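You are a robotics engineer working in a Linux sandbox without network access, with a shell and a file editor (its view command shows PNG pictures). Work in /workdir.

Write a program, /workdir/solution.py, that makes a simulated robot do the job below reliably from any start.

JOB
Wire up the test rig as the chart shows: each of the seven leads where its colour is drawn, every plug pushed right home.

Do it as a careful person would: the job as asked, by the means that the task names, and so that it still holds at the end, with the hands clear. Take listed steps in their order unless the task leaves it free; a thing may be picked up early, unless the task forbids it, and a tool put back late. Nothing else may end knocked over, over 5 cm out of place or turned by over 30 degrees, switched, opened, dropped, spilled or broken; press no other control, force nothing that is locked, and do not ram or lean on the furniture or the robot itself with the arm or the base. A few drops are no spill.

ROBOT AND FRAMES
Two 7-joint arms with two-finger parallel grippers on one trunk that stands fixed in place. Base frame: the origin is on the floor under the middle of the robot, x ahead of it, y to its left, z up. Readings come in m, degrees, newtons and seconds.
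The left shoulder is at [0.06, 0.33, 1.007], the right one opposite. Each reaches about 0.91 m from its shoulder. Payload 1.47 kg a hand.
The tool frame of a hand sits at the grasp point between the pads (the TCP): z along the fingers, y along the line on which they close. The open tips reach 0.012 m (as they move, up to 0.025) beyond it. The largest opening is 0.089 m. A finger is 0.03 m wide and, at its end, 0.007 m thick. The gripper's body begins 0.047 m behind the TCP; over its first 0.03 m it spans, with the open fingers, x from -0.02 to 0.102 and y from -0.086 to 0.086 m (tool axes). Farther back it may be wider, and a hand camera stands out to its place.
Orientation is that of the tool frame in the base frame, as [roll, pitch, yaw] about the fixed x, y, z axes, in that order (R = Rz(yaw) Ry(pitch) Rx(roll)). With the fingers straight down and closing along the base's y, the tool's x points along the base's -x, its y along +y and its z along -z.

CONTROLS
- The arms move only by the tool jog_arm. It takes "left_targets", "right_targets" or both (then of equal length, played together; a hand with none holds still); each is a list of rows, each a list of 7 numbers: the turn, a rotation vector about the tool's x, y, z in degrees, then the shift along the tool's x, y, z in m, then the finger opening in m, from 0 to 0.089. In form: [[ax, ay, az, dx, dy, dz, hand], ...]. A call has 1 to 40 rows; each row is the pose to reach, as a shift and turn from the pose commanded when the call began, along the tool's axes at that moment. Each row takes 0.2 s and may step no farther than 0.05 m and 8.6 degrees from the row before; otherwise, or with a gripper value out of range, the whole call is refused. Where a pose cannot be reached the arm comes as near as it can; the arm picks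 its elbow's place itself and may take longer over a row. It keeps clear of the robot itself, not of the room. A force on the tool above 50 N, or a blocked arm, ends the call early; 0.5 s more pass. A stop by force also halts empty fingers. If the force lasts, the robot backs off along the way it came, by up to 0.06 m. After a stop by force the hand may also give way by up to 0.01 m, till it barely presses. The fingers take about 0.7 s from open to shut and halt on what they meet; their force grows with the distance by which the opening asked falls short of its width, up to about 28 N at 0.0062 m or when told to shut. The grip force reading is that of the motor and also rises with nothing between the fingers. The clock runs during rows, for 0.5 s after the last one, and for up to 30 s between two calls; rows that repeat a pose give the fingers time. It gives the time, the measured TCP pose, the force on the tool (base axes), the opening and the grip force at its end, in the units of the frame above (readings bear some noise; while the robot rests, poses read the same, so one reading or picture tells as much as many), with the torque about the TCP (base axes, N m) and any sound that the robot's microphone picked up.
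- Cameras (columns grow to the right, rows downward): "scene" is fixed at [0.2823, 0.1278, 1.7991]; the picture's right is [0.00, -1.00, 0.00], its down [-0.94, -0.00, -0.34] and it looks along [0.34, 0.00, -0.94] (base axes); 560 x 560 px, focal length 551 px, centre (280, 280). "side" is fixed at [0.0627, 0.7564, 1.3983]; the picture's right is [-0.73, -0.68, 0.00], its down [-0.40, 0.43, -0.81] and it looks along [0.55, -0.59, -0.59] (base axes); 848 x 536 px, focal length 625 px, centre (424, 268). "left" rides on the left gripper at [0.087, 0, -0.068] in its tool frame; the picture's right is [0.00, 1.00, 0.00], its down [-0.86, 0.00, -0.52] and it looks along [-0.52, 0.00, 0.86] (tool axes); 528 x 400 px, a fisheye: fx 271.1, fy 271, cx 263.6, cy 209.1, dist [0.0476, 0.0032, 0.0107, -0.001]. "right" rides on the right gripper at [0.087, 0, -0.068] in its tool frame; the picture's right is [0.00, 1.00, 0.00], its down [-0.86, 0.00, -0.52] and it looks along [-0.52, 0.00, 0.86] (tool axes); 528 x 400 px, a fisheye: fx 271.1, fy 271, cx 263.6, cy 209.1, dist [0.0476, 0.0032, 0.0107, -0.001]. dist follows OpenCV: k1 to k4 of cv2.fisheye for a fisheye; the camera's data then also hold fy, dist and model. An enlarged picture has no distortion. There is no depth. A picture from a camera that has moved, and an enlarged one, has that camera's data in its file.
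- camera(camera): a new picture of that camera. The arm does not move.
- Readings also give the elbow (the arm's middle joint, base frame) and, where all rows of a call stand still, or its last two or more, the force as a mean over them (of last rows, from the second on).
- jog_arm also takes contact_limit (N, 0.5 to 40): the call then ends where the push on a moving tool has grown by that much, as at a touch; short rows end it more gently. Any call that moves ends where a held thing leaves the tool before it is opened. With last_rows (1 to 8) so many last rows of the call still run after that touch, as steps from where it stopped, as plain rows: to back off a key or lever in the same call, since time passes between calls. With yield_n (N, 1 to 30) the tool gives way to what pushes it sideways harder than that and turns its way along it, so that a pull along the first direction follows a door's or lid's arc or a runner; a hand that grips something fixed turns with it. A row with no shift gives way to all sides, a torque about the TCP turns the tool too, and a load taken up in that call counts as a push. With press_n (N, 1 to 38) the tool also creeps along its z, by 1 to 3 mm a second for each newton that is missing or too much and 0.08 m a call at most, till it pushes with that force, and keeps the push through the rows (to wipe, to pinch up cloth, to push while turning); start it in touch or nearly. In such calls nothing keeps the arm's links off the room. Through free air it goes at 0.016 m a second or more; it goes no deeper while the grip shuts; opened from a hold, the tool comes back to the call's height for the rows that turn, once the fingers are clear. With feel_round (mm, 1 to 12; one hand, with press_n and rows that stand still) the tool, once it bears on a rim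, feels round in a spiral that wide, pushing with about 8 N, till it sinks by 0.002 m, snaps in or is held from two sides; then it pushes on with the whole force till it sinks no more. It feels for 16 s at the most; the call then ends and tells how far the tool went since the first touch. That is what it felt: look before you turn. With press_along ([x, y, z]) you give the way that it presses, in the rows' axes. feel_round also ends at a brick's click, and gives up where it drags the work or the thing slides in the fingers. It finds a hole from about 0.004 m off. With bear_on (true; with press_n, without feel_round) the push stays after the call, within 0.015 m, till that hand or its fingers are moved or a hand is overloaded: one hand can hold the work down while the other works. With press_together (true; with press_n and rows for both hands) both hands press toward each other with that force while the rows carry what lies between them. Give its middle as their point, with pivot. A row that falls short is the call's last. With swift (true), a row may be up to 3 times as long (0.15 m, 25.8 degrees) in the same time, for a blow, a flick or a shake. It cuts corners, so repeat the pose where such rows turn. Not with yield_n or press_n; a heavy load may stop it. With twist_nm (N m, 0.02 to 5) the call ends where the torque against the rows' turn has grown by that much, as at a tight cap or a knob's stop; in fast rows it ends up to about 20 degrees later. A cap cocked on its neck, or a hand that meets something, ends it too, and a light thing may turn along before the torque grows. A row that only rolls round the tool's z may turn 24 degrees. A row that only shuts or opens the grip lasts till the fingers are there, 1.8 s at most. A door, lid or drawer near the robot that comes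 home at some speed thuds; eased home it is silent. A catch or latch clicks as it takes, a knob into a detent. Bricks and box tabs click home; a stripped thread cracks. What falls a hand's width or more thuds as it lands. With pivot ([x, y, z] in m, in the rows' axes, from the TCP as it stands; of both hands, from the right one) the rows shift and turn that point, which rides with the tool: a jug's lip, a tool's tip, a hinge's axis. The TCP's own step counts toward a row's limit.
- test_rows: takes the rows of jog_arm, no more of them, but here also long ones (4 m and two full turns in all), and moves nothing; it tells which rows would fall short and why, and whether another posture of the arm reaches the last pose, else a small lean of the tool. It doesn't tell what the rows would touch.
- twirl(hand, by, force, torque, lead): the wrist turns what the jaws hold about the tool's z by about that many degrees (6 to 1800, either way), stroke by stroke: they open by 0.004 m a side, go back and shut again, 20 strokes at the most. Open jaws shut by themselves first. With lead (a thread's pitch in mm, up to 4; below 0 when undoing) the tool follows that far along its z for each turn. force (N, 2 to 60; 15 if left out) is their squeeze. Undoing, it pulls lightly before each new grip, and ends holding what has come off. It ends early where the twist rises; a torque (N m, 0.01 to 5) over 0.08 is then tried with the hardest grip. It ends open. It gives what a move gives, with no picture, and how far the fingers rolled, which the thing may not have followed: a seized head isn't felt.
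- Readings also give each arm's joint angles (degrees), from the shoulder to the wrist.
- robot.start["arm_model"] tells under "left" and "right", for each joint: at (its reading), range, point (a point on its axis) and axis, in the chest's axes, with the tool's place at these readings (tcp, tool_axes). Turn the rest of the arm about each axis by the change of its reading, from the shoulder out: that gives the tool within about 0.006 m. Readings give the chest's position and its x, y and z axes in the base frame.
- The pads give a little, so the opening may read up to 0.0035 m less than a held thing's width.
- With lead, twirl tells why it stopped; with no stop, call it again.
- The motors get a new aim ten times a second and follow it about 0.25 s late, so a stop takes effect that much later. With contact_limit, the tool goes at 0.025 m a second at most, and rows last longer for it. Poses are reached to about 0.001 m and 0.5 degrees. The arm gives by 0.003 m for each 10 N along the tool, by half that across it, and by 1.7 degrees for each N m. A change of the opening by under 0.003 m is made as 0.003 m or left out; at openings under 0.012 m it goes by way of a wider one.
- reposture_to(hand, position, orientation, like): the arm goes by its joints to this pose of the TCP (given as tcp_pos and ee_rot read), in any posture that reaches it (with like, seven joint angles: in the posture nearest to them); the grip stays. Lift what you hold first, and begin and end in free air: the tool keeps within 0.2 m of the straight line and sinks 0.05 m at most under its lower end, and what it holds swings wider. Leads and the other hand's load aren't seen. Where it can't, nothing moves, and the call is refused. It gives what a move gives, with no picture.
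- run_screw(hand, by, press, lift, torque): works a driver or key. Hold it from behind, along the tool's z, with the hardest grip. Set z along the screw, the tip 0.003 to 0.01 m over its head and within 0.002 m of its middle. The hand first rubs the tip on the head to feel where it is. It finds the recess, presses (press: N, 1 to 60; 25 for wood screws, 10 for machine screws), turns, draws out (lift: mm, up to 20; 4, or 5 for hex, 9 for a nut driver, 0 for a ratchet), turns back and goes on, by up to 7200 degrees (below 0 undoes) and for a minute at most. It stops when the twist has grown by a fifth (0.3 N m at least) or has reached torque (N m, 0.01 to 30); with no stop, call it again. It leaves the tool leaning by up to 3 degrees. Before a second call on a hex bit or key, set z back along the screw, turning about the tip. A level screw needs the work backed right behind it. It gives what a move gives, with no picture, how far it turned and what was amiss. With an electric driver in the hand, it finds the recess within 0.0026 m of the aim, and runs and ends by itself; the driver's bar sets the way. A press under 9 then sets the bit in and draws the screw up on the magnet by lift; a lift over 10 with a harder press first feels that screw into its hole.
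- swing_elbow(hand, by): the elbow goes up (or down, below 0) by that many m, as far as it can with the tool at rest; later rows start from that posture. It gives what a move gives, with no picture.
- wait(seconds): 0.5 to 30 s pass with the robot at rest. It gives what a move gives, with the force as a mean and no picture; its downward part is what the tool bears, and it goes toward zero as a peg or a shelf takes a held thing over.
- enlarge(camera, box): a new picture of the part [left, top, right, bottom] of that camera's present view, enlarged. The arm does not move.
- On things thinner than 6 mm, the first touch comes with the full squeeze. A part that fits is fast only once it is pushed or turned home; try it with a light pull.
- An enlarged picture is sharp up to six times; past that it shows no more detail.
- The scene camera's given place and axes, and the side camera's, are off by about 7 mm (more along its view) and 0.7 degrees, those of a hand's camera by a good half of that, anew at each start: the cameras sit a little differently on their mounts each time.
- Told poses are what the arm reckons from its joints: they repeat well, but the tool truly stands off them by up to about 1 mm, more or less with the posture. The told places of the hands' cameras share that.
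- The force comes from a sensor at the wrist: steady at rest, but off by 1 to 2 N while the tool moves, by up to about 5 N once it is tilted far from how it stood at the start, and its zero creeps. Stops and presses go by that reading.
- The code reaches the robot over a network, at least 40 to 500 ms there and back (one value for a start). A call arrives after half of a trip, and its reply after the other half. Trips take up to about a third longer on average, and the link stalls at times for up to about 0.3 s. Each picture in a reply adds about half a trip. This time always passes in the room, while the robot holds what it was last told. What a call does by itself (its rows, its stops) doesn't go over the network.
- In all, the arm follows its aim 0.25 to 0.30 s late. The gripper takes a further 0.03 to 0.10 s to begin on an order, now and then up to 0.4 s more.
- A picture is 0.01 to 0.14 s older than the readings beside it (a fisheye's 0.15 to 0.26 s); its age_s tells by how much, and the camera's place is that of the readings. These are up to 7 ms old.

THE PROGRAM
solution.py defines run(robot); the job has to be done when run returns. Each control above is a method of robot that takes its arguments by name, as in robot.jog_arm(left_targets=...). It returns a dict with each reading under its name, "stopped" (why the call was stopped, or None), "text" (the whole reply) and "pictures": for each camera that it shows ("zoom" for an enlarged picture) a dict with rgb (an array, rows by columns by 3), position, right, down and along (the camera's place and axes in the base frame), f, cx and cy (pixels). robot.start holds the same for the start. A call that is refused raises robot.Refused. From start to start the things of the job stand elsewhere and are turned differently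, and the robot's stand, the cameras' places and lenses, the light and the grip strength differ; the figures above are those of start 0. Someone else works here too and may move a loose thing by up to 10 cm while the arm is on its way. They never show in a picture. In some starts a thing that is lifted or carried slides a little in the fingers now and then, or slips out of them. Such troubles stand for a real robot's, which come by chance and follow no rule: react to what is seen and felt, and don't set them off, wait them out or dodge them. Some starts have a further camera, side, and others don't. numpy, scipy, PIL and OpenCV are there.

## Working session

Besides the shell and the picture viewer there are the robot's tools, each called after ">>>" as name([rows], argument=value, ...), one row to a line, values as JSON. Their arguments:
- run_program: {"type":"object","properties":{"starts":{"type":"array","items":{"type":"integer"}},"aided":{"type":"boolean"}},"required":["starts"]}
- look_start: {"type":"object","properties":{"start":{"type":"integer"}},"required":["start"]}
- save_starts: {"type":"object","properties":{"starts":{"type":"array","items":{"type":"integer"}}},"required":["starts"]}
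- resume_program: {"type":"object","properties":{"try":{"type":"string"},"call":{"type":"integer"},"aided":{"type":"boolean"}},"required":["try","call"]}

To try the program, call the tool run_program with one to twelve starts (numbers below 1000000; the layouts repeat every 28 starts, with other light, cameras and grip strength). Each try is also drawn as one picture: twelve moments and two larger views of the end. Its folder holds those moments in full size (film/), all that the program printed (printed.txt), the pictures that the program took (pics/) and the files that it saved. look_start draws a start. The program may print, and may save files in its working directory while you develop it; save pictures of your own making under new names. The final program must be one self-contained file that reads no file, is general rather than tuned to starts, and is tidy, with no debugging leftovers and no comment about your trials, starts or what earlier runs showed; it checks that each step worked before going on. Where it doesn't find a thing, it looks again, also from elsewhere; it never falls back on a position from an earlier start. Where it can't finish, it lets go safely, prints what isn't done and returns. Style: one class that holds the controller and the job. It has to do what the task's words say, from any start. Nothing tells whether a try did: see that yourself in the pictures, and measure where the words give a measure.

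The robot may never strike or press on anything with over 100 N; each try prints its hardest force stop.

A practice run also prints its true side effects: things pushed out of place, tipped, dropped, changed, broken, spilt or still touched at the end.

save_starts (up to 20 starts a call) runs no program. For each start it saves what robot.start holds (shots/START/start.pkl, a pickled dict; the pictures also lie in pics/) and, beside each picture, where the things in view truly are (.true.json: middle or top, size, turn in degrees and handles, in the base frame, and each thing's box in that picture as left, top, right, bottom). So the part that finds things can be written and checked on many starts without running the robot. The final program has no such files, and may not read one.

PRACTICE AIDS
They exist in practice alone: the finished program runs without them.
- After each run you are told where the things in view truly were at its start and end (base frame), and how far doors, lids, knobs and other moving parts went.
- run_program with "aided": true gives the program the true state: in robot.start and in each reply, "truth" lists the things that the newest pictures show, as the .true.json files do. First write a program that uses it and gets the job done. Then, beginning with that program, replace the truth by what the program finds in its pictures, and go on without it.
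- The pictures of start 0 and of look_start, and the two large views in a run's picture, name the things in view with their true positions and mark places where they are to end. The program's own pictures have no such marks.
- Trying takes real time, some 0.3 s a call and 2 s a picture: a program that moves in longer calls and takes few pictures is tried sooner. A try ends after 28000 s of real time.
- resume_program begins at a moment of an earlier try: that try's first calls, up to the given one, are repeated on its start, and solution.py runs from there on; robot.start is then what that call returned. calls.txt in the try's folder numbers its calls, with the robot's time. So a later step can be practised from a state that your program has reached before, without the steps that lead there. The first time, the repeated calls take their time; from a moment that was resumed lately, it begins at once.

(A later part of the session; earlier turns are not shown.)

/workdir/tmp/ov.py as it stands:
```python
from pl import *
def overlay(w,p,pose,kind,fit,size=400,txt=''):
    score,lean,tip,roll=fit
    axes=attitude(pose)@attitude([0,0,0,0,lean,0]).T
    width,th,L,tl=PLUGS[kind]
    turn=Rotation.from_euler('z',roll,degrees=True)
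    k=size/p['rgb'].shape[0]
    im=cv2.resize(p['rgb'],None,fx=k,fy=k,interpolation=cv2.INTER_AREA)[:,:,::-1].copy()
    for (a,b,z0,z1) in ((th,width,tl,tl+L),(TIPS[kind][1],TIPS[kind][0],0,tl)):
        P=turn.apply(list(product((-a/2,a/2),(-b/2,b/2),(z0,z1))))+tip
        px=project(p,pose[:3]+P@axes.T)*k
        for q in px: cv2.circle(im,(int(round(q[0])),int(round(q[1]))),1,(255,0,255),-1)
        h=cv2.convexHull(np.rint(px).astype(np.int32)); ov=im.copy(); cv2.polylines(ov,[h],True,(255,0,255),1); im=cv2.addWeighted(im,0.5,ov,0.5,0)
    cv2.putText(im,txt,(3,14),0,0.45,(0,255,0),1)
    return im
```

```bash
cd /workdir && sed -n 420,820p dev/main.py
```

```text
                poses.append(pose)
        for index, pose in enumerate(poses[:2] + poses[:12:2]):
            if index == 2:
                self.rest(hand)
            if self.can_follow(hand, self.route(hand, self.pose(hand), pose, OPEN)):
                self.travel(hand, pose)
                return True
        return False

    # ---------------------------------------------------------------- finding the rig

    @staticmethod
    def drawing(face, x, y):
        """What a face of the rig looks like at a grid of points."""
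        x0, x1, y0, y1, _, colour = FACES[face]
        dark, metal, red, wood = (38, 38, 40), (150, 150, 150), (190, 45, 40), (140, 105, 60)
        image = np.full(x.shape + (3,), wood, np.float32)
        image[(x > x0) & (x < x1) & (y > y0) & (y < y1)] = colour
        for name, (owner, sx, sy, kind) in SOCKETS.items():
            if owner != face:
                continue
            radius = np.hypot(x - sx, y - sy)
            if kind == "banana":
                image[(radius > 0.005) & (radius < 0.00875)] = red if name in RED_RINGS else dark
                image[radius < 0.0023] = dark
            elif kind == "barrel":
                image[radius < 0.0035] = dark
            else:
                deep, wide = (0.0027, 0.0065) if kind == "A" else (0.0017, 0.0046)
                beyond = np.maximum(abs(x - sx) - deep, abs(y - sy) - wide)
                image[beyond < 0.0008] = metal
                image[beyond < 0] = dark
        return image

    def guess_rig(self, pictures):
        """Moves the frame to where the faces match these pictures best."""
        step, reach, best = 0.003, 75, (-np.inf,)
        weights = np.float32([0.12, 1, 1])
        for yaw in range(-16, 17, 4):
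            turn = Rotation.from_euler("z", yaw, degrees=True).as_matrix()
            score = 0
            for face, picture in product(("jig", "hub", "supply", "meter"), pictures):
                x0, x1, y0, y1, top, _ = FACES[face]
                x, y = mesh(x0 - 0.012, x1 + 0.012, y0 - 0.012, y1 + 0.012, step)
                pattern = cv2.GaussianBlur(shades(self.drawing(face, x, y)) * weights, (0, 0), 0.8)
                x, y = mesh(x[0, 0] - reach * step, x[-1, 0] + reach * step,
                            y[0, 0] - reach * step, y[0, -1] + reach * step, step)
                image = shades(sample(self.placed(picture), points(x, y, top) @ turn.T)) * weights
                match = cv2.matchTemplate(image, pattern, cv2.TM_CCOEFF_NORMED)
                score = score + cv2.dilate(match, np.ones((3, 3)))
            if score.max() > best[0]:
                best = score.max(), np.unravel_index(score.argmax(), score.shape), turn
        _, cell, turn = best
        self.axes = self.axes @ turn
        self.origin = self.origin + self.axes @ [*(np.array(cell) - reach) * step, 0]

    def spot_socket(self, picture, name, reach):
        """The pixel at which a socket shows within reach of its expected place, or None."""
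        face, sx, sy, _ = SOCKETS[name]
        step = 0.00025
        deep = 0.004 if "phone" in name else 0.011
        pattern = self.drawing(face, *mesh(sx - deep, sx + deep, sy - 0.011, sy + 0.011, step))
        x, y = mesh(-deep - reach, deep + reach, -0.011 - reach, 0.011 + reach, step)
        match = cv2.matchTemplate(sample(picture, points(x, y, 0) + self.sockets[name]),
                                  cv2.GaussianBlur(pattern, (0, 0), 2), cv2.TM_CCOEFF_NORMED)
        if match.max() < 0.7:
            return None
        shift = np.array(np.unravel_index(match.argmax(), match.shape)) * step - reach
        return project(picture, self.sockets[name] + [*shift, 0])

    def fit_rig(self, pictures, reach):
        """Fits the rig's place and the cameras' mounts to the sockets; tells if they agree."""
        sightings = []
        for picture in pictures:
            placed = self.placed(picture)
            pixels = {name: self.spot_socket(placed, name, reach) for name in SOCKETS}
            pixels = {name: pixel for name, pixel in pixels.items() if pixel is not None}
            if len(pixels) >= 3:
                sightings.append((picture, np.array([self.sockets[name] for name in pixels]),
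                                  np.array(list(pixels.values()))))
        if not sightings:
            return False
        origin, axes = self.origin, self.axes

        def misses(values):
            self.origin = origin + values[:3]
            self.axes = axes @ Rotation.from_rotvec(values[3] * UP).as_matrix()
            self.mount = {"left": values[4:10], "right": values[10:]}
            errors = [(project(self.placed(picture), places) - pixels).ravel() / picture["f"] / 0.002
                      for picture, places, pixels in sightings]
            priors = values[4:] / np.tile([0.002] * 3 + [0.004] * 3, 2)
            level = np.full(30, (self.origin[2] - TABLE_HEIGHT) / 0.0015)
            return np.concatenate([*errors, priors, level])

        guess = np.concatenate([np.zeros(4), self.mount["left"], self.mount["right"]])
        errors = misses(least_squares(misses, guess, loss="soft_l1", x_scale=0.001).x)
        counts = [sum(len(places) for picture, places, _ in sightings if picture["hand"] == hand)
                  for hand in {picture["hand"] for picture in pictures}]
        return min(counts) >= 15 and np.median(abs(errors)) < 1.2

    def survey(self):
        """Finds the rig and calibrates both hand cameras on it."""
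        first = [dict(self.lens[hand], hand=hand) for hand in SIDE]
        for hand in SIDE:
            self.rest(hand)
        middle = np.array([0.06, -0.09, 0.05])
        self.guess_rig(first)
        for attempt in range(3):
            pictures = []
            for hand, side in SIDE.items():
                way = self.origin + middle - self.joints[hand][0]
                bearing = np.degrees(np.arctan2(way[1], way[0])) * side
                for yaw, leans in ((-165, (-16, -28)), (-150, (12, 2, -8, -20, -35)), (-110, (8, -4, -16, -28)),
                                   (-75, (-12, -24)), (-35, (18, 8, 30, 42)), (10, (45, 55))):
                    yaws = [side * (bearing + yaw + 12 * attempt + more) for more in (0, 15, -15)]
                    if self.aim(hand, middle, 0.31, yaws, leans):
                        pictures.append(self.photograph(hand, middle, 0.19))
                self.rest(hand)
            if attempt:
                self.guess_rig(pictures)
            if [self.fit_rig(pictures, reach) for reach in (0.014, 0.006, 0.003)][-1]:
                bare = points(*mesh(-0.135, -0.1, -0.25, 0.07, 0.005), 0)
                for hand in SIDE:
                    rgb = np.vstack([sample(self.placed(picture), bare)
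                                     for picture in pictures if picture["hand"] == hand])
                    self.table[hand] = np.median(shades(rgb[rgb.min(-1) > 60]), axis=0)
                return
            self.mount = {hand: np.zeros(6) for hand in SIDE}
        raise RuntimeError("the rig was not found")

    # ---------------------------------------------------------------- finding plugs

    def hidden(self, eye, where, pose, gap):
        """Which of these points the fingers of a hand in that pose hide from an eye."""
        axes = attitude(pose)
        rays = ((where - eye) @ axes).astype(np.float32) + 1e-9
        eye, hidden = (eye - pose[:3]) @ axes, False
        for box in self.hand_boxes(gap)[:6]:
            one, other = ((side - eye).astype(np.float32) / rays for side in box.T)
            enter, leave = np.minimum(one, other).max(-1), np.maximum(one, other).min(-1)
            hidden = hidden | (np.maximum(enter, 0) < np.minimum(leave, 1))
        return hidden

    def view(self, picture, middle, radius, step):
        """A grid on the ground, and how much each point of it looks like each lead's colour."""
        picture = self.placed(picture)
        x, y = mesh(middle[0] - radius, middle[0] + radius, middle[1] - radius, middle[1] + radius, step)
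        ground = self.height(self.ground, x, y)
        where = points(x, y, np.maximum(ground, 0) + 0.008)
        rgb = sample(picture, where)
        shade = shades(rgb)
        shade[..., 1:] = cv2.GaussianBlur(shade[..., 1:], (0, 0), 1.0)
        shown = (rgb.sum(-1) > 0) & (ground >= 0) & (self.height(self.solid, x, y) < ground + 0.05)
        shown &= ~self.hidden(picture["position"], where, picture["pose"], picture["gap"])
        sight = picture["position"] - where
        for rise in np.arange(0.002, 0.15, 0.006):
            back = sight[..., :2] * rise / sight[..., 2:]
            shown &= self.height(self.ground, x + back[..., 0], y + back[..., 1]) < where[..., 2] + rise
        bare = shown & (ground == 0) & (shade[..., 0] > np.percentile(shade[..., 0], 90) - 0.9)
        table = np.median(shade[bare if bare.sum() > 100 else slice(None)].reshape(-1, 3), axis=0)
        bare &= abs(shade - table)[..., 1:].max(-1) < 0.3
        skip = round(0.004 / step)
        coarse = np.where(bare[..., None], shade, table)[::skip, ::skip]
        shade -= cv2.resize(ndimage.median_filter(coarse, (13, 13, 1), mode="reflect"), x.shape[::-1])
        light, tint = shade[..., 0], shade[..., 1:]
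        strength, coolness = np.linalg.norm(tint, axis=-1), tint[..., 1] - tint[..., 0]
        maps = {}
        for colour, wanted in TINTS.items():
            share = tint @ wanted / np.dot(wanted, wanted)
            agreement = share * np.linalg.norm(wanted) / (strength + 1e-6)
            maps[colour] = ramp(share, 0.25, 0.6) * ramp(agreement, 0.82, 0.92)
        plain = ramp(strength, 0.32, 0.22) * (ground < 0.02)
        maps["black"] = plain * ramp(light, -0.35, -0.7) * ramp(coolness, -0.01, 0.07)
        maps["white"] = plain * ramp(coolness, 0.03, 0.085) * ramp(light, -0.15, 0.05)
        maps["grey"] = (plain * ramp(coolness, 0.045, 0.12)
                        * ramp(light, -0.75, -0.55) * ramp(light, 0.25, 0.12))
        return dict(x=x, y=y, step=step,
                    maps={colour: (like * shown).astype(np.float32) for colour, like in maps.items()})

    @staticmethod
    @lru_cache(None)
    def plug_pattern(kind, yaw, step):
        """Weights that reward a plug's body and tail, and punish its colour all round it."""
        width, _, length, tip = PLUGS[kind]
        grid = points(*mesh(-0.04, 0.04, -0.04, 0.04, step), 0)
        along, across = (grid @ direction for direction in heading(yaw))
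        across, end, side = abs(across), length / 2, width / 2

        def patch(back, front, inner, outer):
            inside = (ramp(along - back, -step / 2, step / 2) * ramp(front - along, -step / 2, step / 2)
                      * ramp(outer - across, -step / 2, step / 2) * (across >= inner))
            return inside / inside.sum()

        return (patch(-end, end, 0, side)
                - 0.6 * patch(-end, end, side + 0.0005, side + 0.004)
                - 0.25 * patch(end, end + 0.004, side - 0.002, side + 0.002)
                - 0.2 * patch(-end - 0.005, -end, 0.004, side + 0.002)
                + 0.25 * patch(-end - 0.016, -end, 0, 0.002)
                - 0.2 * patch(end + tip, end + tip + 0.008, 0, 0.004)).astype(np.float32)

    def detect(self, view, colour, kinds, yaws):
        """The loose plugs of a colour that a view shows, best first."""
        x, y, like = view["x"], view["y"], view["maps"][colour]
        best = np.full(like.shape, -np.inf)
        choice = np.zeros(like.shape, int)
        choices = list(product(kinds, yaws))
        for index, (kind, yaw) in enumerate(choices):
            score = cv2.filter2D(like, -1, self.plug_pattern(kind, yaw, view["step"]),
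                                 borderType=cv2.BORDER_CONSTANT)
            choice[score > best] = index
            best = np.maximum(best, score)
        for name in self.filled:
            best[np.hypot(x - self.sockets[name][0], y - self.sockets[name][1]) < 0.02] = -np.inf
        plugs = []
        while len(plugs) < 5 and best.max() > 0.45:
            cell = np.unravel_index(best.argmax(), best.shape)
            kind, yaw = choices[choice[cell]]
            place = np.array([x[cell], y[cell], max(self.height(self.ground, x[cell], y[cell]), 0)])
            plugs.append(dict(colour=colour, kind=kind, place=place, yaw=yaw, score=best[cell], view=view))
            along, across = ((points(x, y, 0) - place) @ way for way in heading(yaw))
            best[(along > -0.032) & (along < 0.025) & (abs(across) < 0.011)] = -np.inf
        return plugs

    def find_plugs(self, hand, colour, kinds, wanted):
        """Searches the hand's side of the table, then looks at the likeliest plugs from close by.

        Returns the wide view, and the plugs of the wanted kind that a close view shows.
        """
        side, first = SIDE[hand], None
        shapes = [shape for shape in PLUGS if shape.split()[0] in kinds]
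        for x, y, yaw in ((0.02, 0.32, -60), (0.05, 0.19, -100), (0.03, 0.03, -30), (0.1, 0.38, 0)):
            target = np.array([x, MIDDLE + side * y, 0])
            if not self.aim(hand, target, 0.33, [side * (yaw + more) for more in (0, 30, -30)]):
                continue
            wide = self.view(self.photograph(hand), target, 0.24, 0.001)
            first = first or wide
            guesses = self.detect(wide, colour, shapes, range(0, 360, 10))
            guesses.sort(key=lambda plug: 0.3 * (plug["place"][2] > 0.02) - plug["score"]
                         - 0.15 * (plug["kind"] == wanted))
            doubtful = []
            for guess in guesses[:3]:
                plugs = [plug for plug in self.look_closely(hand, shapes, guess)
                         if plug["kind"] == wanted or plug["kind"].endswith("on edge")]
                if plugs and plugs[0]["score"] > 0.85:
                    return first, [plug for plug in plugs if plug["score"] > 0.85]
                doubtful += [plug for plug in plugs if plug["score"] > 0.68]
            if doubtful:
                return first, [max(doubtful, key=lambda plug: plug["score"])]
        return first, []

    def look_closely(self, hand, shapes, guess):
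        """The plugs that a close picture shows round the place of a guessed one."""
        side, place = SIDE[hand], guess["place"]
        yaw = np.clip(side * self.hand_yaw(hand, guess["yaw"]), -120, 40)
        if not self.aim(hand, place, 0.2, [side * (yaw + more) for more in (0, -25, 25, -55, 55)]):
            return []
        view = self.view(self.photograph(hand, place, 0.085), place, 0.08, 0.0005)
        return [plug for plug in self.detect(view, guess["colour"], shapes, range(0, 360, 4))
                if np.linalg.norm(plug["place"] - place) < 0.05]

    @staticmethod
    def lookup(view, image, spots):
        rows, columns = (np.rint((spots[..., axis] - view[name][0, 0]) / view["step"]).astype(int)
                         .clip(0, len(image) - 1) for axis, name in enumerate("xy"))
        return image[rows, columns]

    def litter(self, view, plug):
        """How high cables and plugs, other than this plug, lie at each point of a view."""
        def disc(size):
            return cv2.getStructuringElement(cv2.MORPH_ELLIPSE, (round(size / view["step"] / 2) * 2 + 1,) * 2)

        width, _, length = PLUGS[plug["kind"]][:3]
        along, across = (abs((points(view["x"], view["y"], 0) - plug["place"]) @ way)
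                         for way in heading(plug["yaw"]))
        beyond = np.maximum(along - length / 2, across - width / 2)
        own = view["maps"][plug["colour"]] > 0.5
        others = (np.max(list(view["maps"].values()), axis=0) > 0.5) & ~own
        own, others = (cv2.morphologyEx(mask.astype(np.uint8), cv2.MORPH_OPEN, disc(0.002))
                       for mask in (own & (beyond > 0.0015), others))
        thick = cv2.morphologyEx(own | others, cv2.MORPH_OPEN, disc(0.0075))
        crossing = cv2.dilate(others * (beyond < -0.002), disc(0.026)) & others
        return np.maximum((thick | crossing) * 0.012, (own | others) * 0.0045)

    def clutter(self, view, litter, place, yaw, kind):
        """The mean height of the litter in the room that the fingers need round a lying plug."""
        width, _, length, tip = PLUGS[kind]
        along, across = mesh(-length / 2 - 0.015, length / 2 + tip, -width / 2 - 0.015,
                             width / 2 + 0.015, 0.002)
        forward, sideways = heading(yaw)
        spots = place + along[..., None] * forward + across[..., None] * sideways
        return (self.lookup(view, litter, spots) * ((along > -length / 2) | (abs(across) > 0.007))).mean()

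    # ---------------------------------------------------------------- moving a plug that lies badly

    @staticmethod
    def hand_yaw(hand, yaw):
        """The same direction as a yaw within the range of a hand."""
        return SIDE[hand] * ((SIDE[hand] * yaw + 240) % 360 - 240)

    def fits(self, hand, pose, gap, table):
        """Whether the hand can come down into a pose."""
        return (self.in_reach(hand, pose) and self.in_reach(hand, raised(pose, 0.06))
                and self.clearance(raised(pose, 0.002), self.outline(gap), table) > 0)

    def rests_on(self, plug, litter, pose, gap):
        """How far above a pose the fingers would come to rest on litter, and how much they meet."""
        spots = self.outline(gap, 4, 0.003) @ attitude(pose).T + pose[:3]
        depths = self.lookup(plug["view"], litter, spots) + plug["place"][2] - spots[:, 2]
        return max(depths.max(), 0), (depths > 0.001).sum()

    def steep_grips(self, hand, plug):
        """Costs, poses and openings with which the hand can take a plug from above."""
        width, thickness = PLUGS[plug["kind"]][:2]
        forward, sideways = heading(plug["yaw"])
        table, litter, grips = self.obstacles(), self.litter(plug["view"], plug), []
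        for flip, (lean, ahead), roll, shift, (room, aside) in product(
                (0, 180), ((-20, 0.007), (-8, 0.013), (8, 0.017), (20, 0.021), (35, 0.023)),
                (0, -10, 10, -20, 20), (0, 0.007, -0.007),
                ((0.01, 0), (0.01, 0.0025), (0.01, -0.0025), (0.005, 0))):
            yaw, gap = self.hand_yaw(hand, plug["yaw"] + flip), width + room
            place = plug["place"] + shift * forward + aside * sideways - ahead * heading(yaw)[0]
            pose = np.array([*place, yaw, lean, roll])
            pose[2] -= (self.outline(gap) @ attitude(pose)[2]).min()
            height, amount = self.rests_on(plug, litter, pose, gap)
            higher = height + ((gap + width) / 2 + 0.007) * np.sin(np.radians(abs(roll)))
            if higher < thickness - 0.003 and self.fits(hand, pose, gap, table):
                caught = self.rests_on(plug, litter, pose, width + 0.003)[1]
                grips.append((flip / 300 + abs(lean) / 80 + abs(roll) / 10 + abs(shift) * 70
                              + abs(aside) * 100 + (0.01 - room) * 100 + height * 200
                              + np.sqrt(amount + caught) / 5, pose, gap))
        return sorted(grips, key=lambda grip: grip[0])

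    def free_places(self, hand, plug, wide, tether):
        """Costs, places and turns by which a plug would come to lie in the open."""
        side, kind, places = SIDE[hand], plug["kind"], []
        litter = self.litter(wide, plug)
        litter[(wide["maps"][plug["colour"]] > 0.5) & (litter < 0.01)] *= 0.3
        for x, y, turn in product(np.arange(-0.105, 0.06, 0.015), np.arange(0.205, 0.47, 0.015),
                                  (0, -30, 30, -60, 60)):
            place, yaw = np.array([x, MIDDLE + side * y, 0]), plug["yaw"] + turn
            way, tail = place - plug["place"], place - 0.05 * heading(yaw)[0]
            if np.linalg.norm(way) > 0.025:
                places.append((abs(turn) / 60 + np.linalg.norm(way) * 4 + max(-way @ heading(yaw)[0], 0) * 8
                               + 5000 * self.clutter(wide, litter, place, yaw, kind)
                               + ramp(y, 0.25, 0.2) + 0.4 * ramp(x, -0.085, -0.105) + ramp(x, 0, 0.1)
                               + 15 * max(np.linalg.norm(tail - tether) - 0.24, 0), place, turn))
        table, good = self.obstacles(), []
        for cost, place, turn in sorted(places, key=lambda choice: choice[0]):
            yaw, pull = plug["yaw"] + turn, tether - place
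            swing = np.clip(wrapped(np.degrees(np.arctan2(pull[1], pull[0])) - yaw), -30, 30)
            slants = [self.slant_pose(hand, dict(plug, place=place, yaw=yaw + more))
                      for more in (0, -12, 12, swing)]
            if len(good) < 30 and all(self.fits(hand, slant, 0.03, table) for slant in slants):
                good.append((cost, place, turn))
        return good

    def shift(self, hand, plug, wide, tether):
        """Carries a plug to a free place; False if the hand has no way to do so."""
        width, thickness = PLUGS[plug["kind"]][:2]
        table, plans = self.obstacles(), []
        for (cost, grip, gap), (more, place, turn) in product(
                self.steep_grips(hand, plug)[:20], self.free_places(hand, plug, wide, tether)):
            spin = Rotation.from_euler("z", turn, degrees=True)
            put = np.array([*place + spin.apply(grip[:3] - plug["place"]), grip[3] + turn, *grip[4:]])
            if self.fits(hand, put, gap, table):
                plans.append((cost + more, grip, gap, put, plug["yaw"] + turn))
        plans.sort(key=lambda plan: plan[0])
        for _, grip, gap, put, yaw in plans[:2] + plans[2::max(len(plans) // 8, 1)]:
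            if self.can_follow(hand, [raised(grip, 0.06), grip, raised(put, 0.04), put]):
                break
        else:
            return False
        met = self.reach_for(hand, grip, gap, thickness - 0.003)
        if self.fingers(hand, 0) < 0.0025:
            raise RuntimeError("the fingers shut on nothing")
        lead_in = raised(put, 0.02 + met) - [*0.03 * heading(yaw)[0], 0, 0, 0]
        lift = max(0.025 - self.clearance(pose, self.outline(width), table) + pose[2]
                   for pose in np.linspace(grip, lead_in, 15))
        self.go(hand, *[raised(pose, lift - pose[2]) for pose in (grip, lead_in)], lead_in,
                raised(put, 0.012 + met), step=0.03)
        self.touch_down(hand, put)
        self.let_go(hand)
        return True

    def nudge(self, hand, plug):
        """Drags a plug with the shut fingers on its back: away from a wall, or over onto its flat.

        False if the hand has no way to do so.
        """
        kind, place = plug["kind"], plug["place"]
        forward, sideways = heading(plug["yaw"])
        table, litter, ways, drags = self.obstacles(), self.litter(plug["view"], plug), [], []
        body = np.array([along * forward + across * sideways
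                         for along in (-0.012, 0.012, 0.028) for across in (-0.002, 0.002)])
        for angle in (-90, 90) if kind.endswith("on edge") else range(-120, 121, 30):
            way = 0.035 * heading(plug["yaw"] + angle)[0]
            x, y, _ = (place + body[:, None] + np.linspace(0.3 * way, way, 5)).T
            if ((self.height(self.ground, x, y) <= place[2]) & (self.height(self.ground, x, y) >= 0)).all():
                x, y, _ = (place + way + body[:, None] + 0.025 * np.array([sideways, -sideways])).T
                ways.append((abs(angle) / 150 + 3 * (self.height(self.ground, x, y) > 0).mean()
                             + 1000 * self.clutter(plug["view"], litter, place + way, plug["yaw"], kind), way))
```

```bash
cd /workdir && sed -n 820,1260p dev/main.py
```

```text
                             + 1000 * self.clutter(plug["view"], litter, place + way, plug["yaw"], kind), way))
        for (cost, way), turn, lean, roll, aside in product(
                ways, (0, 90, 180, 270), (0, -15, 15), (0, -12, 12), (0, 0.35, -0.35, 0.7, -0.7)):
            pose = np.array([0, 0, 0, self.hand_yaw(hand, plug["yaw"] + turn), lean, roll], float)
            spots = self.outline(0) @ attitude(pose).T
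            sole = spots[spots[:, 2] < spots[:, 2].min() + 0.0005]
            offset = aside * max(np.ptp(sole @ sideways) / 2, 0.004)
            pose[:3] = place + offset * sideways + PLUGS[kind][1] * UP - sole.mean(0)
            end = pose + [*way, 0, 0, 0]
            if self.fits(hand, pose, 0, table) and self.fits(hand, end, 0, table):
                drags.append((cost + abs(lean) / 40 + abs(roll) / 20 + abs(aside) + abs(pose[3]) / 500
                              + np.sqrt(self.rests_on(plug, litter, raised(pose, -0.002), 0)[1]) / 3, pose, end))
        for _, pose, end in sorted(drags, key=lambda drag: drag[0])[:30:3]:
            if self.can_follow(hand, [raised(pose, 0.06), pose, end]):
                self.travel(hand, raised(pose, 0.02), 0)
                met = self.touch_down(hand, pose, -0.006)
                self.move(hand, raised(pose, met - 0.0013), raised(end, met - 0.0013), step=0.0015,
                          contact_limit=12)
                self.go(hand, raised(self.pose(hand), 0.05))
                return True
        return False

    # ---------------------------------------------------------------- measuring a plug in the fingers

    @staticmethod
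    def silhouette(kind, roll, slope, step):
        """Masks of the body and of the whole of an upright plug, with its tip in their middle."""
        width, thickness, length, tip = PLUGS[kind]
        turn = Rotation.from_euler("z", roll, degrees=True)
        body = turn.apply(list(product((-thickness / 2, thickness / 2), (-width / 2, width / 2),
                                       (tip, tip + length))))
        rim = np.array([heading(yaw)[0] for yaw in range(0, 360, 30)])
        metal = turn.apply(rim * (*TIPS[kind][::-1], 0) / 2)
        parts = [body, np.vstack([metal + 0.001 * UP, metal + tip * UP]),
                 np.vstack([0.0037 * rim + (tip + length) * UP, 0.0028 * rim + (tip + length + 0.008) * UP])]
        size = np.rint(np.array([0.016, 0.064]) / step).astype(int)
        mask, masks = np.zeros(2 * size + 1, np.uint8), []
        for part in parts:
            flat = (part[:, ::2] - part[:, 1:2] * slope) / step + size
            cv2.fillConvexPoly(mask, cv2.convexHull(np.rint(flat[:, ::-1]).astype(np.int32)), 1)
            masks.append(mask.astype(np.float32))
        return masks[0], masks[-1]

    def fit_held(self, picture, pose, gap, colour, kind, rolls, expected, reach):
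        """The score, lean, tip and roll of the plug whose outline fits a picture of the fingers best."""
        step, eye, fits = 0.00025, picture["position"], []
        u, v = mesh(-0.036, 0.022, -reach - 0.013, 0.025, step)
        table, wanted = self.table[picture["hand"]], np.array(TINTS.get(colour, (-0.07, 0.15)))
        for lean in expected + np.arange(-30, 25, 2):
            axes = attitude(pose) @ attitude([0, 0, 0, 0, lean, 0]).T
            plane = pose[:3] + points(u, 0, v) @ axes.T
            sight = (pose[:3] - 0.02 * UP - eye) @ axes
            image = cv2.GaussianBlur(shades(sample(picture, plane)), (0, 0), 1.2)
            near, both = (self.hidden(eye, eye + far * (plane[::4, ::4] - eye), pose, gap).astype(np.uint8)
                          for far in (1, 2))
            disc = np.ones((3, 3), np.uint8)
            blind = cv2.dilate(near, disc) | cv2.morphologyEx(both, cv2.MORPH_GRADIENT, disc)
            shown = 1 - blind.repeat(4, 0).repeat(4, 1)[:len(u), :len(u.T)]
            light, tint = image[..., 0] - table[0], image[..., 1:] - table[1:]
            like = ramp(np.linalg.norm(tint - wanted, axis=-1) / (0.2 + 0.45 * np.linalg.norm(wanted)), 1, 0.5)
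            like *= {"black": ramp(light, -0.3, -0.7), "white": ramp(light, -0.8, -0.4)}.get(colour, 1)
            unlike = ((1 - like) * shown).astype(np.float32)
            edges = []
            for axis, window in enumerate(((13, 1), (1, 7))):
                change = np.linalg.norm(cv2.blur(np.gradient(image, axis=axis), window), axis=-1)
                edges.append(((change / (change + 0.012) - 0.4) * shown).astype(np.float32))
            for roll in rolls:
                body, whole = self.silhouette(kind, roll, sight[::2] / sight[1], step)
                score = sum(cv2.filter2D(edge, -1, np.maximum(*(abs(np.gradient(mask, axis=axis))
                                                                for mask in (body, whole))),
                                         borderType=cv2.BORDER_CONSTANT) for axis, edge in enumerate(edges))
                score -= cv2.filter2D(unlike, -1, body * step / 0.006, borderType=cv2.BORDER_CONSTANT)
                score[(u < -0.016) | (u > 0.002) | (abs(v + reach) > 0.009)] = -np.inf
                cell = np.unravel_index(score.argmax(), score.shape)
                fits.append((score[cell] * step - 0.00015 * abs(lean - expected),
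                             lean, np.array([u[cell], 0, v[cell]]), roll))
        return max(fits, key=lambda fit: fit[0])

    def gauge(self, hand, socket, lean, behind):
        """Shows the held plug to the other hand's camera, and tells how it sits in the fingers.

        That is the lean at which it hangs upright, the way from the toe to its tip, and its roll.
        """
        side, kind = SIDE[hand], SOCKETS[socket][3]
        x, y = (0.02, 0.145) if self.tether(socket) else (max(-0.01, 0.49 - self.origin[0]), 0.195)
        self.travel(hand, np.array([x, MIDDLE + y * side, 0.215, -12 * side, 55, 0]), 0)
        pose, gap = self.pose(hand), self.state[hand + "_finger_gap"]
        rolls = self.rolls(hand, kind)
        if not rolls:
            raise RuntimeError("the plug has slipped")
        picture = self.placed(self.photograph(OTHER[hand], pose[:3] - 0.02 * UP, 0.055))
        return self.fit_held(picture, pose, gap, COLOURS[socket], kind, rolls, lean, behind + PLUGS[kind][3])[1:]

    def rolls(self, hand, kind):
        """How a plug may be rolled between the fingers, going by their opening."""
        width, thickness = PLUGS[kind][:2]
        gap, corner = self.state[hand + "_finger_gap"], np.degrees(np.arctan2(thickness, width))
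        for across, rolls in ((width, [0]), (thickness, [90]), (np.hypot(width, thickness), [corner, -corner])):
            if abs(gap - across) < 0.0012:
                return rolls
        return []

    # ---------------------------------------------------------------- plugging in

    def tether(self, socket):
        """The socket in which the other end of this socket's lead stands, or None."""
        return next((name for name in LEADS[COLOURS[socket]] if name in self.filled), None)

    def slant_pose(self, hand, plug, behind=0.028, slant=SLANTS[0]):
        """The pose that grips a lying plug to push it in, with the toe that far behind its front."""
        toe = plug["place"] + (PLUGS[plug["kind"]][2] / 2 - behind) * heading(plug["yaw"])[0]
        return np.array([*toe, self.hand_yaw(hand, plug["yaw"]), -slant, 0])

    def socket_pose(self, hand, socket, lean, tip, roll):
        """The pose in which the tip of a held plug touches a socket, or None if there is no room."""
        width, thickness, _, length = PLUGS[SOCKETS[socket][3]]
        table, outline = self.obstacles(), self.outline(thickness if roll == 90 else width)
        for yaw in (0, 15, -15, 30, -30, 45, -45) if width == thickness else (-roll, 180 - roll):
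            toe = self.sockets[socket] - Rotation.from_euler("z", yaw, degrees=True).apply(tip)
            pose = np.array([*toe, yaw, lean, 0])
            if (abs(yaw) <= 90 and self.in_reach(hand, pose, 0.015)
                    and self.clearance(raised(pose, 0.003 - length), outline, table) > 0):
                return pose
        return None

    def reach_for(self, hand, pose, gap, highest):
        """Lowers the open fingers round a plug; returns how far above the pose they come to rest."""
        self.travel(hand, raised(pose, 0.025), gap)
        met = self.touch_down(hand, pose)
        if met > highest:
            raise RuntimeError("something lies under the fingers")
        return met

    def square_up(self, hand, kind, slant):
        """Grips a plug anew from the side till it no longer jams corner to corner."""
        width = PLUGS[kind][0]
        for roll in (12, -12):
            if len(self.rolls(hand, kind)) < 2:
                return
            askew = slant + [*0.008 * heading(slant[3])[0], 0, 0, roll]
            self.fingers(hand, width + 0.01)
            self.go(hand, raised(slant, 0.007), raised(askew, 0.009))
            self.touch_down(hand, raised(askew, 0.003))
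            self.fingers(hand, self.fingers(hand, 0) + 0.0015)
            self.go(hand, raised(slant, 0.004))
            self.touch_down(hand, slant)
            self.fingers(hand, 0)

    def let_go(self, hand):
        self.fingers(hand, max(self.state[hand + "_finger_gap"], 0.012) + 0.008)
        self.move(hand, raised(self.pose(hand), 0.05))

    def shove(self, hand, *shifts):
        """Shifts the gripping hand on from its last aim; returns the force that it then meets."""
        axes = attitude(self.pose(hand))
        rows = [[0, 0, 0, *(shift @ axes).tolist(), 0] for shift in (*shifts, shifts[-1])]
        self.call("jog_arm", **{hand + "_targets": rows})
        return self.force(hand)

    def force(self, hand):
        return np.array(self.state[hand + "_wrist_force"]) @ self.axes

    def plumb(self, hand):
        """The way to aim for a push straight down, since the arm creeps forward under load."""
        return 0.25 * heading(self.pose(hand)[3])[0] - UP

    def bear_down(self, hand, zero, engaged=False):
        """Pushes harder step by step till the plug snaps in, bears on the rim or is stuck.

        Tells whether it snapped in and the force gave way; it does not if a cable lies under it.
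        """
        start, easy = self.pose(hand)[:3], self.snapped
        for _ in range(16):
            force, moved = self.force(hand) - zero, self.pose(hand)[:3] - start
            if force[2] > (19 if (engaged or moved[2] < -0.0007) and not self.snapped else 11.5):
                break
            snapped = self.snapped
            step = 0.0025 * (self.plumb(hand) if force[2] > 1.5 else -UP)
            drift = moved - np.clip(moved, -0.001, 0.001)
            force = self.shove(hand, step + (0.0003 * force - drift) * (1 - UP)) - zero
            easy = easy if snapped else self.snapped and force[2] < 18.5
            if moved[2] < -0.022:
                break
        return easy

    def ease_off(self, hand):
        self.move(hand, raised(self.pose(hand), -0.003), step=0.001, contact_limit=1)

    def peck(self, hand, mouth, kind, zero, spread):
        """Feels for the hole by setting the tip down here and there, never dragging it, and pushes.

        Returns how deep the plug went, and whether it snapped home.
        """
        guess = np.median(self.misses[hand], axis=0)
        self.move(hand, raised(mouth, -0.004), step=0.001, contact_limit=2)
        start, plumb = self.pose(hand), self.plumb(hand)
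        aim = free = np.zeros(3)
        rim, spacing = start[2], 0.0016 if kind in ("banana", "barrel") else 0.0009
        spots = [spacing * np.array([x + y % 2 / 2, 0.87 * y, 0]) for x, y in product(range(-4, 5), repeat=2)]
        spots.sort(key=lambda spot: np.hypot(spot[0], 1.2 * spot[1]))
        for index, spot in enumerate(spots[:spread]):
            spot = spot + (rim - start[2]) * UP
            way = [spot + 0.003 * plumb, spot + 0.0055 * plumb]
            if index:
                way = [free, free + 0.003 * UP, *[spot + rise * UP for rise in (0.003, 0.002, 0.0007, 0)], *way]
            force = self.shove(hand, *(point - aim for point in way)) - zero
            aim, free, height = way[-1], spot, self.pose(hand)[2]
            if rim - height > 0.0006 or force[2] < 2:
                aside = self.pose(hand)[1] - mouth[1]
                home = self.bear_down(hand, zero)
                depth = rim - self.pose(hand)[2]
                if home:
                    self.misses[hand].append(guess + (spot[0], aside))
                if self.snapped or height - self.pose(hand)[2] > 0.0007:
                    return depth, home
                self.ease_off(hand)
                aim = free = (self.pose(hand) - start)[:3]
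                rim = self.pose(hand)[2]
            elif index:
                rim = max(rim, height)
        return 0, False

    def approach(self, hand, socket, over):
        """Carries a plug to a pose over its socket, with the elbow clear of the robot's body."""
        if hand == "right" and not self.tether(socket):
            # Going down first leads the trailing cable past the front of the phones.
            places = [self.pose(hand)[:2], *[(-0.06, y) for y in (-0.16, -0.07) if y < over[1]]]
            self.go(hand, *[np.array([*place, 0.115, 0, 40, 0]) for place in places], over)
        else:
            self.travel(hand, over, 0)
        if self.state[hand + "_elbow"][2] < self.state["chest position"][2] + 0.2:
            self.call("swing_elbow", hand=hand, by=0.2)

    def push_in(self, hand, socket, mouth):
        """Pushes the gripped plug home from over its socket; tells whether it snapped in."""
        place, kind = self.sockets[socket], SOCKETS[socket][3]
        forward, sideways = heading(mouth[3])
        mouth = mouth + [*np.median(self.misses[hand], axis=0), 0, 0, 0, 0]
        self.approach(hand, socket, raised(mouth, 0.03))
        self.move(hand, raised(mouth, 0.005), step=0.008)
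        self.snapped, zero = False, self.force(hand)
        depth, home = self.peck(hand, mouth, kind, zero, 37 if "phone" in socket else 19)
        self.ease_off(hand)
        toe = place - 0.011 * forward + 0.032 * UP + ((self.pose(hand)[:3] - place) @ sideways) * sideways
        firm = np.array([*toe, mouth[3], 60, 0])
        if 0.0025 < depth < PLUGS[kind][3] + 0.004 and not self.snapped:
            self.fingers(hand, self.state[hand + "_finger_gap"] + 0.004)
            self.move(hand, firm, step=0.005)
            self.fingers(hand, 0)
            home = self.bear_down(hand, zero, engaged=True)
            self.ease_off(hand)
        if home:
            self.filled[socket] = firm
        return home

    @staticmethod
    def way_out(pose):
        """Poses that draw the hand off a standing plug and out from under its cable."""
        back = heading(pose[3])[0]
        return [pose + [*out * back + up * UP, 0, lean, 0]
                for out, up, lean in ((0.028, 0.015, -10), (0.065, 0.125, -35))]

    def deliver(self, hand, socket, slant, behind):
        """Plugs in what the hand holds; if that fails, lays it down in the given pose."""
        trouble = "the plug did not go in"
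        try:
            for _ in range(3):
                mouth = self.socket_pose(hand, socket, *self.gauge(hand, socket, 90 + slant[4], behind))
                if mouth is None:
                    raise RuntimeError("the plug sits badly in the fingers")
                if self.push_in(hand, socket, mouth):
                    break
                self.move(hand, raised(self.pose(hand), 0.03), step=0.005)
        except RuntimeError as error:
            trouble = str(error)
        if socket in self.filled:
            self.fingers(hand, self.state[hand + "_finger_gap"] + 0.007)
            self.move(hand, *self.way_out(self.filled[socket]), step=0.02)
            return
        if self.state[hand + "_finger_gap"] > 0.001:
            self.travel(hand, raised(slant, 0.04) - [*0.02 * heading(slant[3])[0], 0, 0, 0], 0)
            self.go(hand, raised(slant, 0.025))
            self.touch_down(hand, slant)
        raise RuntimeError(trouble)

    def take(self, hand, plug, socket, tries):
        """Grips a plug where it lies and plugs it in; False if there is no room for that."""
        kind, (_, thickness, _, tip) = SOCKETS[socket][3], PLUGS[plug["kind"]]
        if plug["kind"].split()[0] != kind:
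            return False
        roll, gap = 0 if plug["kind"] == kind else 90, PLUGS[kind][0] + 0.01
        litter, lowest = self.litter(plug["view"], plug), PLUGS[kind][1] - 0.007
        flat = kind in ("A", "C") and not roll
        for slant in np.roll(SLANTS, -tries - (flat and "phone" not in socket)):
            # The fingers must end above the socket; they can reach down past the front of a phone.
            behind = 0.03 * np.cos(np.radians(slant)) + (0.0005 if flat else 0.002)
            if flat and "phone" in socket and slant > 20:
                behind = 0.022
            grip = self.slant_pose(hand, plug, behind, slant)
            mouth = self.socket_pose(hand, socket, 90 - slant, [-thickness / 2, 0, -behind - tip], roll)
            if (mouth is not None and self.fits(hand, grip, gap, self.obstacles())
                    and all(self.rests_on(plug, litter, grip, opening)[0] < lowest
                            for opening in (gap - 0.006, gap + 0.002))
                    and self.can_follow(hand, [raised(grip, 0.06), grip, raised(grip, 0.1)])):
                break
        else:
            return False
        met = self.reach_for(hand, grip, gap, thickness - 0.0055)
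        self.fingers(hand, 0)
        self.square_up(hand, kind, raised(grip, met))
        if not self.rolls(hand, kind):
            raise RuntimeError("the fingers do not hold the plug alone")
        self.deliver(hand, socket, grip, behind)
        return True

    def lay_anew(self, hand, socket):
        """Pulls a plug, hoists its lead, lays the far end out on the table and plugs it in again."""
        side, pose, kind = SIDE[hand], self.filled[socket], SOCKETS[socket][3]
        near, far = self.way_out(pose)
        self.travel(hand, far, PLUGS[kind][0] + 0.01)
        self.go(hand, near, pose, step=0.02)
        self.fingers(hand, 0)
        if not self.rolls(hand, kind):
            self.fingers(hand, PLUGS[kind][0] + 0.01)
            self.go(hand, near, far, step=0.02)
            raise RuntimeError("the plug could not be gripped in its socket")
        del self.filled[socket]
        self.move(hand, raised(pose, 0.03), step=0.005)
        high = self.station(0.53, pose[1] - MIDDLE, 0.5, 0, 60)
        out = np.array([-0.02, MIDDLE + 0.36 * side, 0.5, 0, 30, 0])
        if not self.move(hand, raised(pose, 0.15), high, out, step=0.01, contact_limit=7):
            self.move(hand, raised(out, -0.22), step=0.02)
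        self.deliver(hand, socket, np.array([-0.04, MIDDLE + 0.3 * side, 0, -30 * side, -30, 0]), 0.032)

    # ---------------------------------------------------------------- the job

    def attempt(self, hand, what, action, *arguments):
        """Runs a step; where it fails, says so and frees the hand."""
        try:
            return action(hand, *arguments)
        except (RuntimeError, self.robot.Refused) as trouble:
            print(f"{what}: {trouble}")
            self.let_go(hand)
            return True

    def work_on(self, hand, colour, sockets, socket, used):
        """Plugs in a loose end, or moves it if it lies badly; False if it is not to be found or had."""
        self.rest(hand)
        kinds = {SOCKETS[name][3] for name in sockets if name not in self.filled}
        tether = self.sockets[self.tether(socket) or socket]
        wide, plugs = self.find_plugs(hand, colour, kinds, SOCKETS[socket][3])
        plugs.sort(key=lambda plug: (plug["kind"] not in kinds, SIDE[hand] * plug["place"][1]))
        means = {"take": lambda plug: self.take(hand, plug, socket, used["take"] - 1),
                 "shift": lambda plug: self.shift(hand, plug, wide, tether),
                 "nudge": lambda plug: self.nudge(hand, plug)}
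        order = ["take", "shift", "nudge"] if plugs and plugs[0]["kind"] in kinds else ["take", "nudge", "shift"]
        for name, plug in product(sorted(order, key=lambda name: used[name] // 2), plugs):
            used[name] += 1
            if means[name](plug):
                return True
            used[name] -= 1
        return False

    def fill(self, hand, socket):
        """Gets the right plug into a socket, by one means after another."""
        colour = COLOURS[socket]
        sockets = LEADS[colour]
        for again in range(3):
            if again and socket not in self.filled and self.tether(socket):
                self.attempt(hand, f"{colour} lead", self.lay_anew, self.tether(socket))
            used = Counter()
            for _ in range(6):
                if socket in self.filled:
                    return
                if not self.attempt(hand, f"{colour} to {socket}", self.work_on, colour, sockets, socket, used):
                    break

    def run(self):
        self.survey()
        for hand, side in SIDE.items():
            self.travel(OTHER[hand], np.array([0, MIDDLE - 0.155 * side, 0.25, 90 * side, 65, 0]))
            for socket in ORDER[hand]:
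                self.fill(hand, socket)
            for arm in SIDE:
                self.rest(arm)
        missing = [name for name in SOCKETS if name not in self.filled]
        print("Not plugged in: " + ", ".join(missing) if missing else "All leads are plugged in.")


def run(robot):
    Wiring(robot).run()
```

```bash
cd /workdir && cat dev/dbg.py; cat tmp/ed.py; cat tmp/g1.py
```

```text
import time as _time, pickle as _pickle, traceback as _tb, sys as _sys
def _callers(n=8):
    f=_sys._getframe(2); out=[]
    while f and len(out)<n: out.append(f.f_code.co_name); f=f.f_back
    return out
CAP=3600
SKIP=()
class Dbg(Wiring):
    def __init__(s, robot):
        s.f=open('log.txt','w'); s.n=0; s.k=0; s.t0=_time.time(); s.tag='survey'
        super().__init__(robot)
    def log(s,*a):
        with np.printoptions(precision=4,suppress=True,linewidth=200): print(*a,file=s.f,flush=True)
    def call(s,name,**kw):
        if _time.time()-s.t0>CAP: raise KeyError('time cap')
        who=[f for f in _callers() if f not in('move','go','call','travel','attempt')][:2]
        try: r=super().call(name,**kw)
        except Exception as e: s.log('  REFUSED',name,who,e); raise
        s.n+=1
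        h=kw.get('hand') or kw.get('camera') or ('left' if 'left_targets' in kw else 'right')
        if name in('camera','enlarge') or h not in SIDE:
            s.truth=r.get('truth'); return r
        p=s.pose(h)
        extra=[l for l in r['text'].split('\n') if not l.startswith(('clock','left_','right_','chest','left joints','right joints'))]
        s.log(f"  {s.n} t={r.get('clock'):.0f} {'<'.join(who)} {h[0]} [{p[0]*1e3:.1f} {p[1]*1e3:.1f} {p[2]*1e3:.1f} | {p[3]:.0f} {p[4]:.1f} {p[5]:.0f}] F={s.state[h+'_wrist_force']} gap={s.state[h+'_finger_gap']*1e3:.1f} q={[round(x) for x in s.state[h+'_joint angles']]+[round(s.state[h+'_elbow'][2],2)]}",*[e[:170] for e in extra if not e.startswith('stops so far')])
        return r
    def can_follow(s,hand,way):
        tr=s.robot.test_rows; txt=['refused']
        class R:
            Refused=s.robot.Refused
            def test_rows(_,**k):
                r=tr(**k); txt[0]=r['text']; return r
        real,s.robot=s.robot,R()
        try: ok=super().can_follow(hand,way)
        finally: s.robot=real
        s.n+=1
        if not ok: s.log('  cannot follow',np.round(way[-1],2),txt[0][txt[0].find('(row'):][:70])
        return ok
    def photograph(s,hand,about=None,radius=None,tag=None):
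        p=super().photograph(hand,about,radius); s.k+=1
        tag=tag or _callers()[0]
        d={k:v for k,v in p.items() if k!='rgb'}
        d.update(table=s.table,origin=s.origin,rig_axes=s.axes,mount=s.mount[hand],about=about,job=s.tag,filled=set(s.filled),truth=getattr(s,'truth',None),png=cv2.imencode('.png',p['rgb'])[1])
        _pickle.dump(d,open(f'p{s.k:03d}_{tag}.pkl','wb')); s.log(f'  pic {s.k} {tag}')
        return p
    def survey(s):
        super().survey(); s.log('RIG',s.origin,np.degrees(np.arctan2(s.axes[1,0],s.axes[0,0])),s.mount)
    def detect(s,*a):
        r=super().detect(*a)
        s.log('  detect',*[f"({p['place'][0]*1e3:.0f},{p['place'][1]*1e3:.0f},{p['place'][2]*1e3:.0f} {p['yaw']} {p['kind'][:3].replace(' o','e')} {p['score']:.2f})" for p in r]); return r
    def _m(s,name,hand,plug,*a):
        s.log('>>',name,plug['kind'],np.round(plug['place']*1e3),plug['yaw'])
        r=getattr(super(),name)(hand,plug,*a)
        if not r: s.log('   no way')
        return r
    def take(s,*a): return s._m('take',*a)
    def shift(s,*a): return s._m('shift',*a)
    def nudge(s,*a): return s._m('nudge',*a)
    def fill(s,hand,socket):
        if hand not in SKIP: return super().fill(hand,socket)
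    def lay_anew(s,*a): s.log('>> lay_anew',a[1]); return super().lay_anew(*a)
    def work_on(s,hand,colour,sockets,socket,used):
        if s.tag!=(colour,socket) or not used:
            s.tag=(colour,socket); s.log('==',colour,socket,'call',s.n,'real',round(_time.time()-s.t0))
        _pickle.dump({k:v for k,v in s.__dict__.items() if k in('origin','axes','mount','gap','yaw','filled','joints','n','k','misses','table')},open(f'state_{s.n:04d}.pkl','wb'))
        if not hasattr(s,'lensed'): s.lensed=1; _pickle.dump(s.lens,open('lens.pkl','wb'))
        return super().work_on(hand,colour,sockets,socket,used)
    def fit_held(s,picture,pose,gap,colour,kind,rolls,expected,reach):
        _pickle.dump((pose,gap,kind,rolls,expected,reach),open(f'p{s.k:03d}_gauge.arg','wb'))
        r=super().fit_held(picture,pose,gap,colour,kind,rolls,expected,reach); tr=''
        c0=pose[:3]+attitude(pose)@attitude([0,0,0,0,r[1],0]).T@(r[2]+[0,0,(PLUGS[kind][2]+PLUGS[kind][3])/2])
        for x in s.truth or []:
            c=(np.array(x['centre'])-s.origin)@s.axes if 'plug' in x['name'] else 9
            if np.linalg.norm(c-pose[:3])<0.04: tr=f"true tilt {x['tilt']} vs {abs(r[1]-pose[4]):.0f} err {np.round((c0-c)*1e3,1)}"
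        s.log(f'  held {r[0]*1e3:.0f} lean {r[1]:.0f}/{expected:.0f} tip {r[2][0]*1e3:.1f} {r[2][2]*1e3:.1f} roll {r[3]:.0f}',tr)
        return r
    def shove(s,hand,*a):
        lg=s.log; s.log=lambda *a:None; sn=s.snapped
        try: F=super().shove(hand,*a)
        finally: del s.log
        d=(s.pose(hand)[:3]-s.mouth[:3])*1e3; F0=F-s.zero
        s.trace.append((f"({d[0]:.1f},{d[1]:.1f})" if len(a)>1 or (s.snapped and not sn) or F0[2]>18 else '')+f"{-d[2]:.1f}:{F0[2]:.0f}"+('*' if s.snapped and not sn else ''))
        return F
    def force(s,hand):
        F=super().force(hand)
        if _callers()[0]=='push_in': s.zero=F
        return F
    def push_in(s,hand,socket,mouth):
        s.mouth=mouth; s.trace=[]
        try: ok=super().push_in(hand,socket,mouth)
        finally: s.log('  PUSH',socket,f'L{mouth[4]:.0f}','OK' if socket in s.filled else 'FAIL',' '.join(s.trace),'miss',np.round(s.misses[hand][-1]*1e3,1))
        return ok
    def ease_off(s,hand):
        s.trace.append('|'); return super().ease_off(hand)
_print=print
def print(*a,**k):
    if 'file' in k: return _print(*a,**k)
    _W.log('!!',*a)
    if str(a[0]).startswith(('Not plugged','All leads')): _print(*a)
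def run(robot):
    global _W
    _W=w=Dbg(robot)
    try: w.run()
    except Exception: w.log(_tb.format_exc()); _print(_tb.format_exc()[-60:])
    w.log('END real',round(_time.time()-w.t0))
def _truth(w,h,pt=None):
    w.call('camera',camera=h); P=w.pose(h)[:3] if pt is None else pt
    for t in w.truth or []:
        c=(np.array(t['centre'])-w.origin)@w.axes if 'plug' in t['name'] else 9
        if np.linalg.norm(c-P)<0.035: return f"rel {np.round((c-P)*1e3,1)} z {t['centre'][2]} tilt {t['tilt']}"
def _heard(r): return ' '.join(l[7:] for l in r['text'].split('\n') if l.startswith('heard'))
def _went(r): return ' '.join(l[l.find('['):] for l in r['text'].split('\n') if 'went' in l)
s=open('/workdir/dev/main.py').read()
def rep(a,b):
    global s
    assert s.count(a)>=1,a
    s=s.replace(a,b)
def between(a,b,new):
    global s
    i=s.index(a); j=s.index(b,i); s=s[:i]+new+s[j:]
def done():
    open('/workdir/dev/main.py','w').write(s)
    open('/workdir/solution.py','w').write(s+open('/workdir/dev/dbg.py').read())
    compile(s,'m','exec')
import sys,time
from ov import *
from multiprocessing import Pool
def one(f):
    w,p=loadp(f); pose,gap,kind,rolls,*re=pickle.load(open(f[:-3]+"arg","rb")); reach=re[0] if re else 0.028+PLUGS[kind][3]
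    t=time.time(); fit=w.fit_held(p,pose,gap,p["job"][0],kind,rolls,reach); t=time.time()-t
    tr=[x for x in truths(w,p) if np.linalg.norm(x[1]-pose[:3])<0.04]
    sc,lean,tip,roll=fit; axes=attitude(pose)@attitude([0,0,0,0,lean,0]).T
    c=pose[:3]+axes@(tip+[0,0,(PLUGS[kind][2]+PLUGS[kind][3])/2])
    txt=f"{f[9:-10]} {p['job'][0][:3]} s{sc*1e3:.0f} l{lean} tip {tip[0]*1e3:.1f} {tip[2]*1e3:.1f} r{roll:.0f}"
    bad=False
    if tr:
        e=(c-tr[0][1])*1e3; txt+=f" | tilt {tr[0][3]} err {e[0]:.1f} {e[1]:.1f} {e[2]:.1f}"; bad=abs(abs(lean-pose[4])-tr[0][3])>3 or max(abs(e[[0,2]]))>2.5
    return txt+(' BAD' if bad else ''),overlay(w,p,pose,kind,fit,300,txt[:30]),bad,t
if __name__=='__main__':
    fs=sorted(sum((glob.glob(a) for a in sys.argv[1:]),[]))
    with Pool(2) as P: R=P.map(one,fs)
    for r in R: print(r[0])
    print('bad',sum(r[2] for r in R),'of',len(R),'time',np.mean([r[3] for r in R]))
    ims=[r[1] for r in R if r[2]][:15]
    if ims:
        while len(ims)%5: ims.append(ims[0]*0)
        cv2.imwrite('/workdir/tmp/m.png',np.vstack([np.hstack(ims[i:i+5]) for i in range(0,len(ims),5)]))
```

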